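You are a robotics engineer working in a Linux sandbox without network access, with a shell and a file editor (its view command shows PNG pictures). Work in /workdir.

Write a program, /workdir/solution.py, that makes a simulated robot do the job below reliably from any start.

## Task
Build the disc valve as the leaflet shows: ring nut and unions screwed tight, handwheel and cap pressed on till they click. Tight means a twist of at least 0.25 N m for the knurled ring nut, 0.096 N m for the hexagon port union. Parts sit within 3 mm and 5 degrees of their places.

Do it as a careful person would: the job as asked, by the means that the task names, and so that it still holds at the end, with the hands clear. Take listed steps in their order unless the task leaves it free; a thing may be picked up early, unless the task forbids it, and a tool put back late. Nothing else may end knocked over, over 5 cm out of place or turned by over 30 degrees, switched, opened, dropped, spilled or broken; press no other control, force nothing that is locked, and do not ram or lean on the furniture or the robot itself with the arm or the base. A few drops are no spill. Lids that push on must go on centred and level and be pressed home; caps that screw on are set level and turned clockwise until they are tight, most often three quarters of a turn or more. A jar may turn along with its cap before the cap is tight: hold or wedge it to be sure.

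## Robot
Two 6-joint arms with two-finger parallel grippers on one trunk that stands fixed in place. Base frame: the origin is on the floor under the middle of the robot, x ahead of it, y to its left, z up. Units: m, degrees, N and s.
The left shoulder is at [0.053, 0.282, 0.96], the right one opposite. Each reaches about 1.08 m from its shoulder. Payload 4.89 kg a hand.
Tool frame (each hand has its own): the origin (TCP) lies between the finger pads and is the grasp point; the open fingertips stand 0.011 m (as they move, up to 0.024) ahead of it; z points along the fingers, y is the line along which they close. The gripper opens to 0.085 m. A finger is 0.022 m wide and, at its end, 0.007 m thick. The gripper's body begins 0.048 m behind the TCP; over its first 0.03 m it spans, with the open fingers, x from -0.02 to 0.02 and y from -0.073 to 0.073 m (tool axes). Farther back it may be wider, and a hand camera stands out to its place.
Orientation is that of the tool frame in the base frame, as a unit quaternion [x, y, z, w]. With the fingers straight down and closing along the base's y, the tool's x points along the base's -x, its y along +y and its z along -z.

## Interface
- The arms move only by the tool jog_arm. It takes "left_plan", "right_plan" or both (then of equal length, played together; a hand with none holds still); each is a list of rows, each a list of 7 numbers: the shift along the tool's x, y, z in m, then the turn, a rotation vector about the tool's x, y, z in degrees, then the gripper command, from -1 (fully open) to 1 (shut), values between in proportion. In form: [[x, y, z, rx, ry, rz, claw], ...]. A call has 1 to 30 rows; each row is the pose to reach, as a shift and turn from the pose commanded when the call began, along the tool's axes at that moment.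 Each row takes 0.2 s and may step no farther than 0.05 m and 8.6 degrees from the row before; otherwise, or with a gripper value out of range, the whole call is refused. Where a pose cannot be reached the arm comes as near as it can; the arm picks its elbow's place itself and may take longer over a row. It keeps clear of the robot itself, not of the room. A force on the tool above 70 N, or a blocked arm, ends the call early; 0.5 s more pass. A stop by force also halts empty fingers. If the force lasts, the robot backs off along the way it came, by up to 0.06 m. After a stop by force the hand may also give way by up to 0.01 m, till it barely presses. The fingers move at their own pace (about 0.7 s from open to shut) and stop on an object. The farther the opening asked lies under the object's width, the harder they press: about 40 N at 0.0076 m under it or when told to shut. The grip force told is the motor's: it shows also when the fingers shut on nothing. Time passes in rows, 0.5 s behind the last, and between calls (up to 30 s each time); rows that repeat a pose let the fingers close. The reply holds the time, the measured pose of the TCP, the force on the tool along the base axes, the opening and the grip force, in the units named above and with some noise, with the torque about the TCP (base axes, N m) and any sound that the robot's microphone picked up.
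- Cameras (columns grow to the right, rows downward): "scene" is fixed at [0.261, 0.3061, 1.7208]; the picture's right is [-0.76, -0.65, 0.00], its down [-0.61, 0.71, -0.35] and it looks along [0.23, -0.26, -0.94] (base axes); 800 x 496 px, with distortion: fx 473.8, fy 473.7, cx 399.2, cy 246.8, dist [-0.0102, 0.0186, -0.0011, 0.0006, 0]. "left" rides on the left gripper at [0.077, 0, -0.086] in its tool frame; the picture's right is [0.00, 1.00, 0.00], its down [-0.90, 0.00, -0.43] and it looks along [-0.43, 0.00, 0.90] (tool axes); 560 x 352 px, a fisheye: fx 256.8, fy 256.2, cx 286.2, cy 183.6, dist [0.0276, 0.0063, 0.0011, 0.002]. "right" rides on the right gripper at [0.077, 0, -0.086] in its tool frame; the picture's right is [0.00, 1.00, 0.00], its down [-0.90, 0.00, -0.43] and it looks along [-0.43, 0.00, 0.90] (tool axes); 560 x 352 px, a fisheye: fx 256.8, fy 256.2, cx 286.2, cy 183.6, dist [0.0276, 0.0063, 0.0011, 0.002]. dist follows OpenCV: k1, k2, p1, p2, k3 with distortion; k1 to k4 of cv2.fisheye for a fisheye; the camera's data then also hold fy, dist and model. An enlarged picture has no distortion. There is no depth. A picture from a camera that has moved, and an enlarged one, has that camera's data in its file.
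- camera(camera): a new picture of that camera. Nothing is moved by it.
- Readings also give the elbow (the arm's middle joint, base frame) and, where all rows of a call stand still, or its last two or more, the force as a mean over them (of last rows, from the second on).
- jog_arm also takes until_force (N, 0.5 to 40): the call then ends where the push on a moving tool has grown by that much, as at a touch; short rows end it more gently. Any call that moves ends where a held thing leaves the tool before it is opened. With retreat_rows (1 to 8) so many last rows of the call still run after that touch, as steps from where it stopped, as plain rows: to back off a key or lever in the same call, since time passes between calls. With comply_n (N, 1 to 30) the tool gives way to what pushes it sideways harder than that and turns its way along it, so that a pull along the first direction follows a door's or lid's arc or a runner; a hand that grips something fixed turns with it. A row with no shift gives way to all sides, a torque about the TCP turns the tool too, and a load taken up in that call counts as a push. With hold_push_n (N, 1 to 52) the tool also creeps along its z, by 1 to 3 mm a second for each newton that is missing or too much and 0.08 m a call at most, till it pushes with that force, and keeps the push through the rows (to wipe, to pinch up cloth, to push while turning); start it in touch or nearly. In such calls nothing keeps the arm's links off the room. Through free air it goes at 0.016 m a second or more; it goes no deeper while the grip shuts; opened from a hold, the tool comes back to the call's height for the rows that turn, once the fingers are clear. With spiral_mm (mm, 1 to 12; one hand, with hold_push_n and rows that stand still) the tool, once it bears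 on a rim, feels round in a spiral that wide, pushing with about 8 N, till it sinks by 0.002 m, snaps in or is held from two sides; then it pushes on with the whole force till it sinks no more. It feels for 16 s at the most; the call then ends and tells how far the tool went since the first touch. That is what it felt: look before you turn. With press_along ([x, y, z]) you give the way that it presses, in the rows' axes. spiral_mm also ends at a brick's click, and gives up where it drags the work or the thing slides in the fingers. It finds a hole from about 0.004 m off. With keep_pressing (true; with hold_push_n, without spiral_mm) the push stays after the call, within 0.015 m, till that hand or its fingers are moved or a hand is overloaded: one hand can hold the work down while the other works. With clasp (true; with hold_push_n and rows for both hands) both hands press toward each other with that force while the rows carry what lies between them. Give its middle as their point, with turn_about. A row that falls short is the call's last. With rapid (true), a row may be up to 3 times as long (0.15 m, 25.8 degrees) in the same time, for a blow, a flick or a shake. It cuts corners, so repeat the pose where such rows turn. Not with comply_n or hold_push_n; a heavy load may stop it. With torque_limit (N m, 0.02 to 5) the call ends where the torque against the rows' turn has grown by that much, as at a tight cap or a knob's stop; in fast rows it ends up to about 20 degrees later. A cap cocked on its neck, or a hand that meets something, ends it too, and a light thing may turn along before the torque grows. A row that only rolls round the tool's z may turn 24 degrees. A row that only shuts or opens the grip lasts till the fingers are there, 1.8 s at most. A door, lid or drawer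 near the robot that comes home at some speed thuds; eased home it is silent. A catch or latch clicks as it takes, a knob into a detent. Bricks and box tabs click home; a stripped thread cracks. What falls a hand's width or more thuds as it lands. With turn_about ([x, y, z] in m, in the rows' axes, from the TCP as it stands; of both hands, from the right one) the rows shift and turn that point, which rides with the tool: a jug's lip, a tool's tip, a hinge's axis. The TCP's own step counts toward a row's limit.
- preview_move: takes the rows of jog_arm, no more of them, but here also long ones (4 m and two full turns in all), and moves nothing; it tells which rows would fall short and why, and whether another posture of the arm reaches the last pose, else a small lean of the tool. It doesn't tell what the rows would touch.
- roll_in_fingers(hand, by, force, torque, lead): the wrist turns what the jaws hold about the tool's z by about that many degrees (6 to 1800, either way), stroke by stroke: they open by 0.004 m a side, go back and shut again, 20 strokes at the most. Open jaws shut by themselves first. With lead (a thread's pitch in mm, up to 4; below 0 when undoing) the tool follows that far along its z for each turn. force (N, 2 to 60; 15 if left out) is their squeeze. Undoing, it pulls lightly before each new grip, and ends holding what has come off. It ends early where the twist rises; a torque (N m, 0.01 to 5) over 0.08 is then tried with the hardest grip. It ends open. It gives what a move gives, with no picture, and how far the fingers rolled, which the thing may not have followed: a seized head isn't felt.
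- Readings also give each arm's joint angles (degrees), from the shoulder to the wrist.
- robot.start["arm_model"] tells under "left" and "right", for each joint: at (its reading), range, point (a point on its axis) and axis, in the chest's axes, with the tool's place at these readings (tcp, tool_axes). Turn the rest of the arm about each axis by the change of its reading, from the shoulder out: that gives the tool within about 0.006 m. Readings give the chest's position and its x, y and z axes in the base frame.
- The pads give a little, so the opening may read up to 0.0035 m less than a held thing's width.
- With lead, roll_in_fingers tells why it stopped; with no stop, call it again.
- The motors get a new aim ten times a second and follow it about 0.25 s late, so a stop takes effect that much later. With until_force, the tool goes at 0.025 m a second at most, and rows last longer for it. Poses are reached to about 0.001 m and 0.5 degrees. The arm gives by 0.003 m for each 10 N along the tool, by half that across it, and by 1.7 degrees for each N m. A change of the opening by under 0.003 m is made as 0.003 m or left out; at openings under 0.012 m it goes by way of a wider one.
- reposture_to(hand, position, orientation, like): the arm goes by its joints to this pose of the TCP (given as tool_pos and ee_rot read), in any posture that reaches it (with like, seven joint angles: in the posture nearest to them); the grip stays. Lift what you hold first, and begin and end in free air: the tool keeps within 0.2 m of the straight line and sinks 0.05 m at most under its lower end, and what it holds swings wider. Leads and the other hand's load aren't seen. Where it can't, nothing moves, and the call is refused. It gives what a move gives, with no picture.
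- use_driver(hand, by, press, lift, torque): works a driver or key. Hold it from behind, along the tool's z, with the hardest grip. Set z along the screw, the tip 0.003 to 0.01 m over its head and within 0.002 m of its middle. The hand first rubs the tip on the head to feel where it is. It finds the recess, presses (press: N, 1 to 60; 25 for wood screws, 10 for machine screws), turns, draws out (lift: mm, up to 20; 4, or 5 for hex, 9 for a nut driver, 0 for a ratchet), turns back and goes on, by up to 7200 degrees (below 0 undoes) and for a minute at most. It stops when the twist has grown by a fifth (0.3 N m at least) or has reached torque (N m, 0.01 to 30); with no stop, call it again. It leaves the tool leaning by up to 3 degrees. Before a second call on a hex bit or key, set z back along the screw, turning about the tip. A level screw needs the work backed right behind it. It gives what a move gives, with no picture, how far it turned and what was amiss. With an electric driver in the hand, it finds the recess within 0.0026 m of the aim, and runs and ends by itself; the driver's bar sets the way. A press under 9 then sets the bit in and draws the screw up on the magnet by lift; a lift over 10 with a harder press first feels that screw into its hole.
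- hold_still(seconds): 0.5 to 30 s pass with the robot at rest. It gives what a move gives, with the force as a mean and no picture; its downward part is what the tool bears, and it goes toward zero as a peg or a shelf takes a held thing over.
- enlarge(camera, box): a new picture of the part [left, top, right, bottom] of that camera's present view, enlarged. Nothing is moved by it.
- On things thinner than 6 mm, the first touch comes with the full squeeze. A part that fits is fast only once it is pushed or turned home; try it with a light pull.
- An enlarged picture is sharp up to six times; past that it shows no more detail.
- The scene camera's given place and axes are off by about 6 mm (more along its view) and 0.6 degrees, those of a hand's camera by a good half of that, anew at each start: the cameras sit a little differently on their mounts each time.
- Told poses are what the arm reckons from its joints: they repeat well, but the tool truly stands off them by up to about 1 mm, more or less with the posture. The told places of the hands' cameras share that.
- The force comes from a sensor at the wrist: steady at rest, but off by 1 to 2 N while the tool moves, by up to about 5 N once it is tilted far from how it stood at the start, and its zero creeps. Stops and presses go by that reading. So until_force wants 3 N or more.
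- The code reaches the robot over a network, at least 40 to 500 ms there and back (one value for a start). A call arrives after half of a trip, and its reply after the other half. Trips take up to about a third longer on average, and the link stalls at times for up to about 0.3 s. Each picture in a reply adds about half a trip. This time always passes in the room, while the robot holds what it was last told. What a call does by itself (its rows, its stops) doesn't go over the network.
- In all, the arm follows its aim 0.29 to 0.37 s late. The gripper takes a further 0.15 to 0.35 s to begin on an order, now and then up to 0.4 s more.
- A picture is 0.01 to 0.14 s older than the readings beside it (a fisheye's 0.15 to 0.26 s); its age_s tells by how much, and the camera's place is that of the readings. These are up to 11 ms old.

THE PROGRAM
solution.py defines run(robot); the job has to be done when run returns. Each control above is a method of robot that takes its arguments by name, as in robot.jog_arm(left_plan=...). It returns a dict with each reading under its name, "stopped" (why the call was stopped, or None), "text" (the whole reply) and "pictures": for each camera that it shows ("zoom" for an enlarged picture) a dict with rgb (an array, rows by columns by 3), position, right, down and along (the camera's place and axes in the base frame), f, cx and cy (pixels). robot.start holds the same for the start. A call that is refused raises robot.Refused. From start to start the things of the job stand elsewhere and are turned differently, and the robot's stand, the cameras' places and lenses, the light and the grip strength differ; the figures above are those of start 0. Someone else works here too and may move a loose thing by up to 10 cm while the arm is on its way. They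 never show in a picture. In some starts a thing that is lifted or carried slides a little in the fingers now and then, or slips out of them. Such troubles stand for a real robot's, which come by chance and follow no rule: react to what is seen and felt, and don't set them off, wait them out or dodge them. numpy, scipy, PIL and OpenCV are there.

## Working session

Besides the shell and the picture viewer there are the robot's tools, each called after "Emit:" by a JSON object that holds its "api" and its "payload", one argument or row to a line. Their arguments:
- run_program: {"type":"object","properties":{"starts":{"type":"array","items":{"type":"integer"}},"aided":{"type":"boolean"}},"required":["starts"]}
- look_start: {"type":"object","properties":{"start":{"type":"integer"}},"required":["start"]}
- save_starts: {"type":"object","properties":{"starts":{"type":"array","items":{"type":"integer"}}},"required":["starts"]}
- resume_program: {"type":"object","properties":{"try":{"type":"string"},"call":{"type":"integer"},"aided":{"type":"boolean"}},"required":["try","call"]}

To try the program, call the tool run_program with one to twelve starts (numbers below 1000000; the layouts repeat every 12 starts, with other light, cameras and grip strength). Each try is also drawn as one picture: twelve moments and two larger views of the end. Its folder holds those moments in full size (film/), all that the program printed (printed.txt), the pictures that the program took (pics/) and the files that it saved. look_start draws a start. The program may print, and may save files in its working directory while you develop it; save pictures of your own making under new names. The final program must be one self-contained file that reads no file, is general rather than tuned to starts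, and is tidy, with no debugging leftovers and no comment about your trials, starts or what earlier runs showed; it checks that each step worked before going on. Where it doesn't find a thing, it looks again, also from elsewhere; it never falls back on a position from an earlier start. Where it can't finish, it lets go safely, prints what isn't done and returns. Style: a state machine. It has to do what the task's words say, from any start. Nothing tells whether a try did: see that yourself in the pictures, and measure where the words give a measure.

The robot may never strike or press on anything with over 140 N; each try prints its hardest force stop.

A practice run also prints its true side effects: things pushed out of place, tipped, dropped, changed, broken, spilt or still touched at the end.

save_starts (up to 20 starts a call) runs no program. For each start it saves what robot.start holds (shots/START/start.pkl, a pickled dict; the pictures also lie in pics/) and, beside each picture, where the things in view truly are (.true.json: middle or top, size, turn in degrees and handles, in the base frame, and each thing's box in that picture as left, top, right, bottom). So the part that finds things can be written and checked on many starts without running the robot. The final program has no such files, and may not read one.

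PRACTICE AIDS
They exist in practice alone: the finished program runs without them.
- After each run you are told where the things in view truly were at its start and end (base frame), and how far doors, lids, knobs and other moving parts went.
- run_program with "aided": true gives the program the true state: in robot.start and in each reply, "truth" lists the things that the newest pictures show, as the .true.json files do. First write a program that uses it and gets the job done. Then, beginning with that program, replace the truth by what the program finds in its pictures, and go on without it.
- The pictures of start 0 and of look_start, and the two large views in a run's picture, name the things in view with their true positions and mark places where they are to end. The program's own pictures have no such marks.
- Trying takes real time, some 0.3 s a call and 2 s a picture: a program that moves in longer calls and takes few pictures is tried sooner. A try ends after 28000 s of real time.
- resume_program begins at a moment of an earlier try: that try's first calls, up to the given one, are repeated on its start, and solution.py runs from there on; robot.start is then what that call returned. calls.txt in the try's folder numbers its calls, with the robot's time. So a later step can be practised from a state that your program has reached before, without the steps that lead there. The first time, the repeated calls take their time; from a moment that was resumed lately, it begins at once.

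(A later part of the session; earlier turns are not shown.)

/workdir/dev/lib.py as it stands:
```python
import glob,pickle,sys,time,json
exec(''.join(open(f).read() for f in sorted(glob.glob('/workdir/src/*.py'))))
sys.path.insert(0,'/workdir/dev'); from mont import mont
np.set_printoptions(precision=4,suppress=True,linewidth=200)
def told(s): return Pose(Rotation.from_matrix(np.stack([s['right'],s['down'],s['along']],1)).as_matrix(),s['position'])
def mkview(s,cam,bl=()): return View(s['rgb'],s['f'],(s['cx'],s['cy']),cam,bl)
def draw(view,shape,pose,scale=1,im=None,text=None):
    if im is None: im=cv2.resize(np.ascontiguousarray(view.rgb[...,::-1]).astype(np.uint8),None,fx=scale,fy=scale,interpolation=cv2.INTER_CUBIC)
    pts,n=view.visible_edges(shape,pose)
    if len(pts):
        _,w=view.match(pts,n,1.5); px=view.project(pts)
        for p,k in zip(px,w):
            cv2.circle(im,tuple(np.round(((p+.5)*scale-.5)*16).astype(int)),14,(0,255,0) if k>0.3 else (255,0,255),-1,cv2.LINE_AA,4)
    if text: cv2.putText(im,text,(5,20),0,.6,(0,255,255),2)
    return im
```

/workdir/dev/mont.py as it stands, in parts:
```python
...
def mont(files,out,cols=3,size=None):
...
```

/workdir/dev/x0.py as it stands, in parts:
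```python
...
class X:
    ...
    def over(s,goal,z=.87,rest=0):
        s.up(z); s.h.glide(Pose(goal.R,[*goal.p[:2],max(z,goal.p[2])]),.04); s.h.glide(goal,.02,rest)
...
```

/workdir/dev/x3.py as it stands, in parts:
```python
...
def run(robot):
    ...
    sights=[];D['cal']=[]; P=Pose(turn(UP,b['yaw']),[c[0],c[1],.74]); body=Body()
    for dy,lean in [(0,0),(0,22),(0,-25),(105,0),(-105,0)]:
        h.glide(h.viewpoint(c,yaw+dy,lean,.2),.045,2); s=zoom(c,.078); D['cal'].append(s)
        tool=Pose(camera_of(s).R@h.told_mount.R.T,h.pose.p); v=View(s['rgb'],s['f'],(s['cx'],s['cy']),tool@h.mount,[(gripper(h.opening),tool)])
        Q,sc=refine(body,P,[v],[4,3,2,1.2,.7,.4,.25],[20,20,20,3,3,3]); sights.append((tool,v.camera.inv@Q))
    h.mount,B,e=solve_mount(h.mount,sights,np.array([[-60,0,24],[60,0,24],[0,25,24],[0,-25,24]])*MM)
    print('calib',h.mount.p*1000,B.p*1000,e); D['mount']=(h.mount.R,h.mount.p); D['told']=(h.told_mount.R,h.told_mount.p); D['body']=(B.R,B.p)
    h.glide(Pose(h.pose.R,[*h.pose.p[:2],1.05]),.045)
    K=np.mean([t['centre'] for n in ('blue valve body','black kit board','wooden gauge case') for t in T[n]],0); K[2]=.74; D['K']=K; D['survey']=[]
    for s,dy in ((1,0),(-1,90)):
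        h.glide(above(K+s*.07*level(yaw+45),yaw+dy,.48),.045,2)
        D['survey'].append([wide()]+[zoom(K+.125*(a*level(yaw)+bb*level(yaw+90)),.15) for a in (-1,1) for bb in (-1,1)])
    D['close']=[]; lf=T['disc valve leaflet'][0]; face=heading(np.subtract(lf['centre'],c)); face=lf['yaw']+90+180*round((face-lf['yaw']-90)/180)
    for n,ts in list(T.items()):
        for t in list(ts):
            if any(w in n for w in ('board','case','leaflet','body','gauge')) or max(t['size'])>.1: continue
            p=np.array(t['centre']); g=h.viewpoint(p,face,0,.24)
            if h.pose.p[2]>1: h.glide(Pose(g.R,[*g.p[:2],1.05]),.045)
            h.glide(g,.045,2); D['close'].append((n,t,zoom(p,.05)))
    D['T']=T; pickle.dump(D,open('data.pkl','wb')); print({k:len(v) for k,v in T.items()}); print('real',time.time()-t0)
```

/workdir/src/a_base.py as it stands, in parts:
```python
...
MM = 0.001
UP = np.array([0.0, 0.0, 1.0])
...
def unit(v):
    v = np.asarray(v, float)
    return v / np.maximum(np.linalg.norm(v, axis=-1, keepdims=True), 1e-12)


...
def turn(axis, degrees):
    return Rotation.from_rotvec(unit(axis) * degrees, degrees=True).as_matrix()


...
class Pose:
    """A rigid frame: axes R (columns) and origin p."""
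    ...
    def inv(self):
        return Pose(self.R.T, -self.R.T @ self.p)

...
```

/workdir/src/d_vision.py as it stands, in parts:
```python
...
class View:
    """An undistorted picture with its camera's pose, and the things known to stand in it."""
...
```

```bash
cd /workdir
df -h /workdir | tail -1; du -sh runs; cat > dev/s1.py <<'E'
exec(open('/workdir/dev/lib.py').read())
def pixels(picture, rays):
    if picture.get('model','').startswith('fish'):
        off=np.arctan2(np.hypot(rays[...,0],rays[...,1]),rays[...,2])
        bent=off*(1+sum(k*off**(2*n+2) for n,k in enumerate(picture['dist'][:4])))
        flat=bent[...,None]*unit(rays[...,:2])
    else: flat=rays[...,:2]/np.maximum(rays[...,2:],1e-3)
    return flat*[picture['f'],picture.get('fy',picture['f'])]+[picture['cx'],picture['cy']]
def overhead(pictures,camera,target,half,px):
    down=Pose(np.diag([1.,-1,-1]),camera.p); f=(camera.p[2]-target[2])/px; n=round(2*half/px)
    centre=n/2-(down.inv@target)[:2]/px
    u=(np.stack(np.meshgrid(np.arange(n),np.arange(n)),-1)-centre)/f
    rays=np.dstack([u,np.ones((n,n))])@(down.R.T@camera.R)
    rgb=np.zeros((n,n,3),np.uint8)
    for p in pictures: cv2.remap(p['rgb'],pixels(p,rays).astype(np.float32),None,cv2.INTER_LINEAR,rgb,cv2.BORDER_TRANSPARENT)
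    return View(rgb,f,centre,down)
ims=[]
for i in (4,8):
    D=pickle.load(open(f'/workdir/runs/021_start{i}/data.pkl','rb')); M=Pose(*D['mount'])
    if i==4: print({k:v for k,v in D['over'][0].items() if k!='rgb'},{k:v for k,v in D['over'][1].items() if k!='rgb'})
    for S in D['survey']:
        t=time.time(); v=overhead(S,Pose(*S[0]['tool'])@M,D['K'],.3,.0006); print(time.time()-t); ims.append(v.rgb[...,::-1].astype(np.uint8))
mont(ims,'/tmp/m.png',2,900)
E
python3 dev/s1.py
```

```text
/dev/vda        252G  2.2G   79G   3% /
738M	runs
{'position': array([0.5584, 0.1415, 1.2408]), 'right': array([ 0.7182,  0.6958, -0.0025]), 'down': array([ 0.6714, -0.692 ,  0.2654]), 'along': array([ 0.1829, -0.1923, -0.9642]), 'f': 256.8, 'cx': 286.2, 'cy': 183.6, 'fy': 256.2, 'dist': array([0.0276, 0.0063, 0.0011, 0.002 ]), 'model': 'fisheye', 'age_s': 0.236, 'tool': (array([[-0.6853,  0.7178, -0.1233],
       [ 0.7063,  0.6963,  0.1279],
       [ 0.1777,  0.0006, -0.9841]]), array([0.6004, 0.0989, 1.1426])), 'opening': 0.0851} {'position': array([0.5584, 0.1415, 1.2407]), 'right': array([ 0.7181,  0.696 , -0.0025]), 'down': array([ 0.6715, -0.6918,  0.2655]), 'along': array([ 0.1829, -0.1923, -0.9641]), 'f': 293.0, 'cx': 278.0, 'cy': 305.5, 'age_s': 0.256, 'tool': (array([[-0.6853,  0.7178, -0.1233],
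       [ 0.7063,  0.6963,  0.1279],
       [ 0.1777,  0.0006, -0.9841]]), array([0.6004, 0.0989, 1.1426])), 'opening': 0.0851}
0.320343017578125
0.2537567615509033
0.23857665061950684
0.2403409481048584
```

View /tmp/m.png

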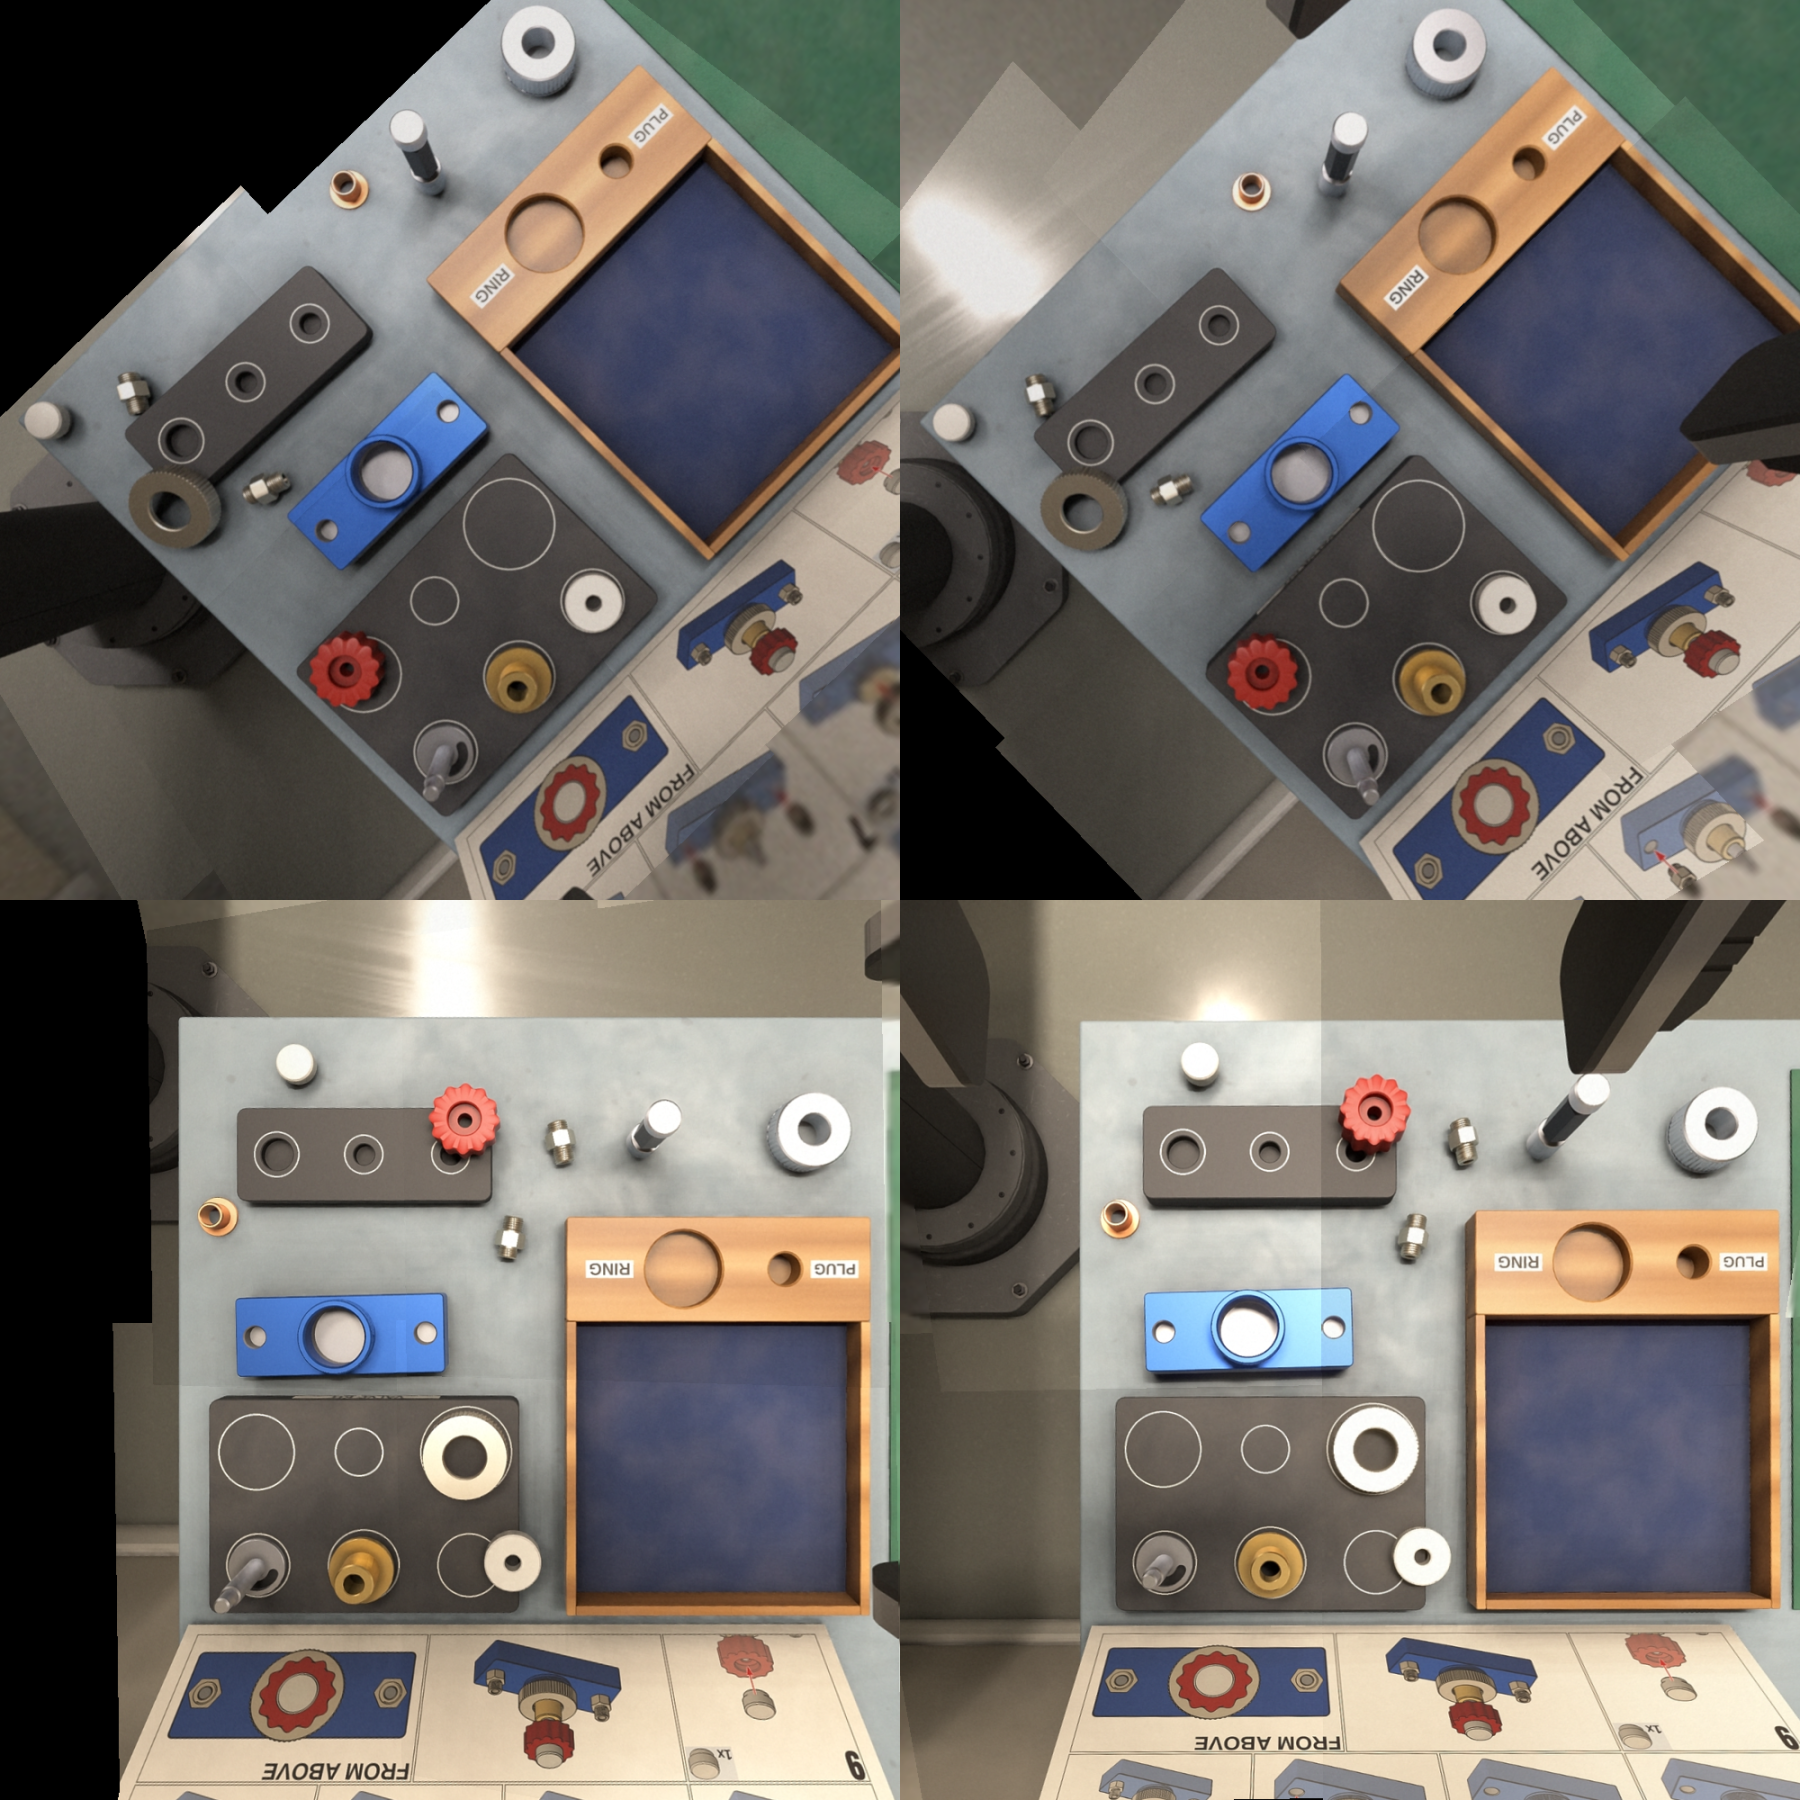

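```bash
cd /workdir; cat > dev/s2.py <<'E'
exec(open('/workdir/dev/s1.py').read().split('ims=[]')[0])
D=pickle.load(open('/workdir/runs/021_start8/data.pkl','rb')); M=Pose(*D['mount'])
print(D['T']['disc valve leaflet'],D['T']['wooden gauge case'])
lean=35.6
L=Pose(turn(UP,180),[.61,-.64+.0965,.74])
u,v=np.meshgrid(np.arange(-230,230,.5),np.arange(340,-20,-.5))
P=L@(np.dstack([u,v*math.sin(math.radians(lean)),v*math.cos(math.radians(lean))])*MM)
ims=[]
for p,cam in ((D['survey'][1][0],Pose(*D['survey'][1][0]['tool'])@M),(D['pics']['right'],told(D['pics']['right']))):
    im=cv2.remap(p['rgb'],pixels(p,cam.inv@P).astype(np.float32),None,cv2.INTER_CUBIC)[...,::-1].copy()
    for x in range(-200,201,50): cv2.line(im,(2*(x+230),0),(2*(x+230),12),(0,255,255)); cv2.putText(im,str(x),(2*(x+230)-12,26),0,.4,(0,255,255))
    for y in range(0,340,25): cv2.line(im,(0,2*(340-y)),(12,2*(340-y)),(0,255,255)); cv2.putText(im,str(y),(14,2*(340-y)+4),0,.4,(0,255,255))
    ims.append(im)
mont(ims,'/tmp/m.png',2)
E
python3 dev/s2.py
```

```text
[{'name': 'disc valve leaflet', 'centre': [0.61, -0.64, 0.873], 'size': [0.42, 0.193, 0.265], 'yaw': 180.0, 'tilt': 0, 'foot_top_z': [0.74, 1.005]}] [{'name': 'wooden gauge case', 'centre': [0.744, -0.402, 0.753], 'size': [0.192, 0.252, 0.026], 'yaw': 180.0, 'tilt': 0, 'foot_top_z': [0.74, 0.766]}]
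```

View /tmp/m.png

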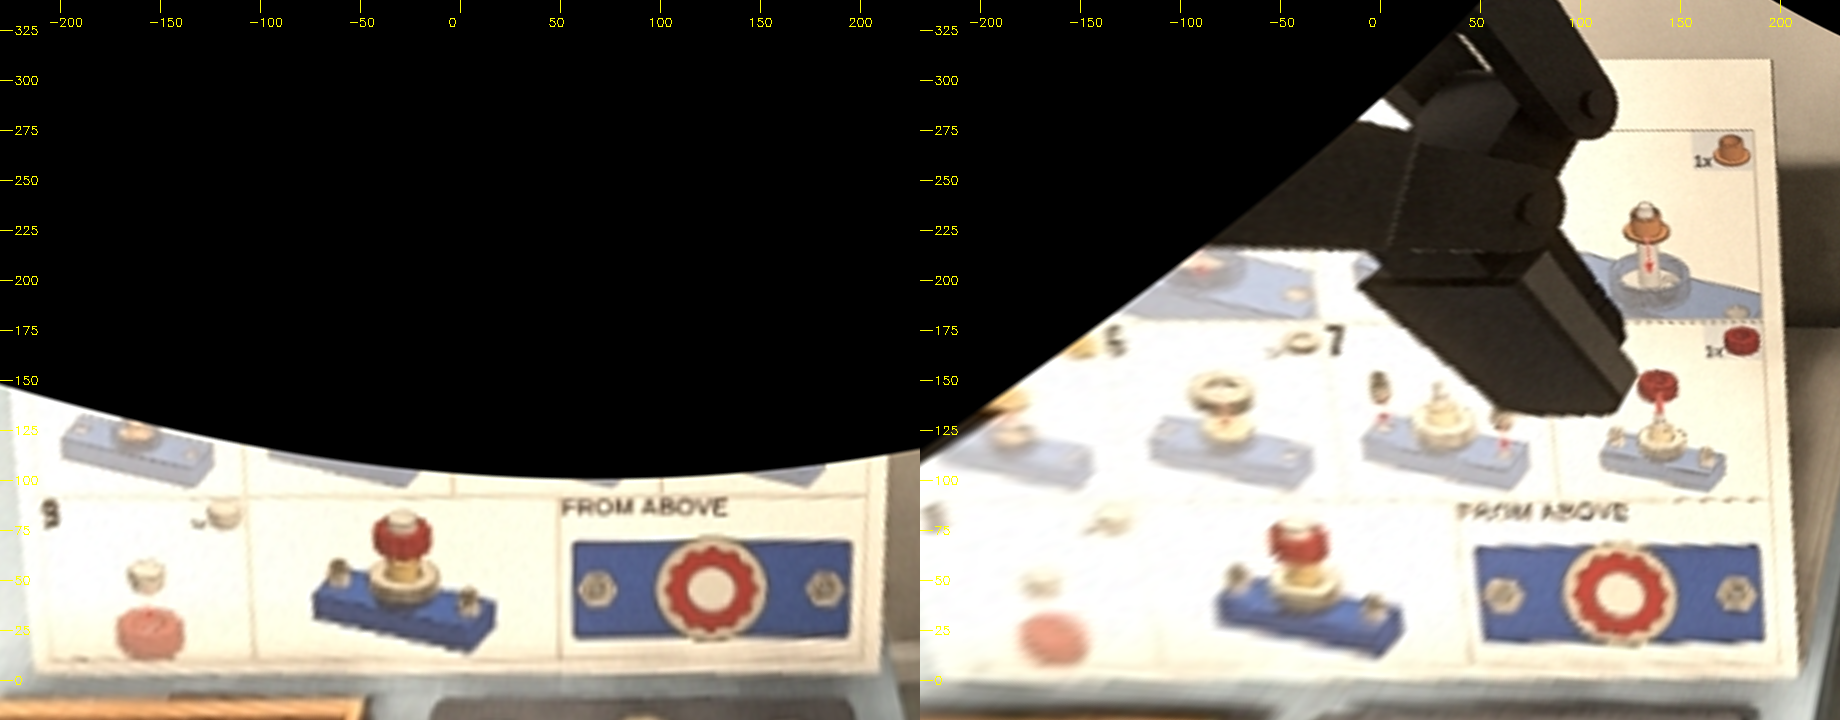

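```bash
cd /workdir; cat > dev/s2.py <<'E'
exec(open('/workdir/dev/s1.py').read().split('ims=[]')[0])
ims=[]
for i,k in ((8,0),(0,0)):
    D=pickle.load(open(f'/workdir/runs/021_start{i}/data.pkl','rb')); M=Pose(*D['mount']); t=D['T']['disc valve leaflet'][0]
    lean=30
    L=Pose(turn(UP,t['yaw']),[*t['centre'][:2],.74])@Pose(None,[0,-.0945,0])
    u,v=np.meshgrid(np.arange(-230,230,.3),np.arange(130,-15,-.3))
    P=L@(np.dstack([u,v*math.sin(math.radians(lean)),v*math.cos(math.radians(lean))])*MM)
    im=np.zeros((*u.shape,3),np.uint8)
    for p in [D['survey'][k][0]]+D['survey'][k][1:]:
        cv2.remap(p['rgb'],pixels(p,(Pose(*p['tool'])@M).inv@P).astype(np.float32),None,cv2.INTER_CUBIC,im,cv2.BORDER_TRANSPARENT)
    im=im[...,::-1].copy()
    for x in range(-210,211,10): X=round((x+230)/.3); cv2.line(im,(X,0),(X,im.shape[0] if x%70==0 else 12),(0,200,0)); x%50 or cv2.putText(im,str(x),(X-12,26),0,.45,(0,0,255))
    for y in range(0,130,10): Y=round((130-y)/.3); cv2.line(im,(0,Y),(im.shape[1] if y%50==0 else 12,Y),(0,200,0)); cv2.putText(im,str(y),(14,Y+4),0,.45,(0,0,255))
    ims.append(im)
mont(ims,'/tmp/m.png',1)
E
python3 dev/s2.py
```

```text
(no output)
```

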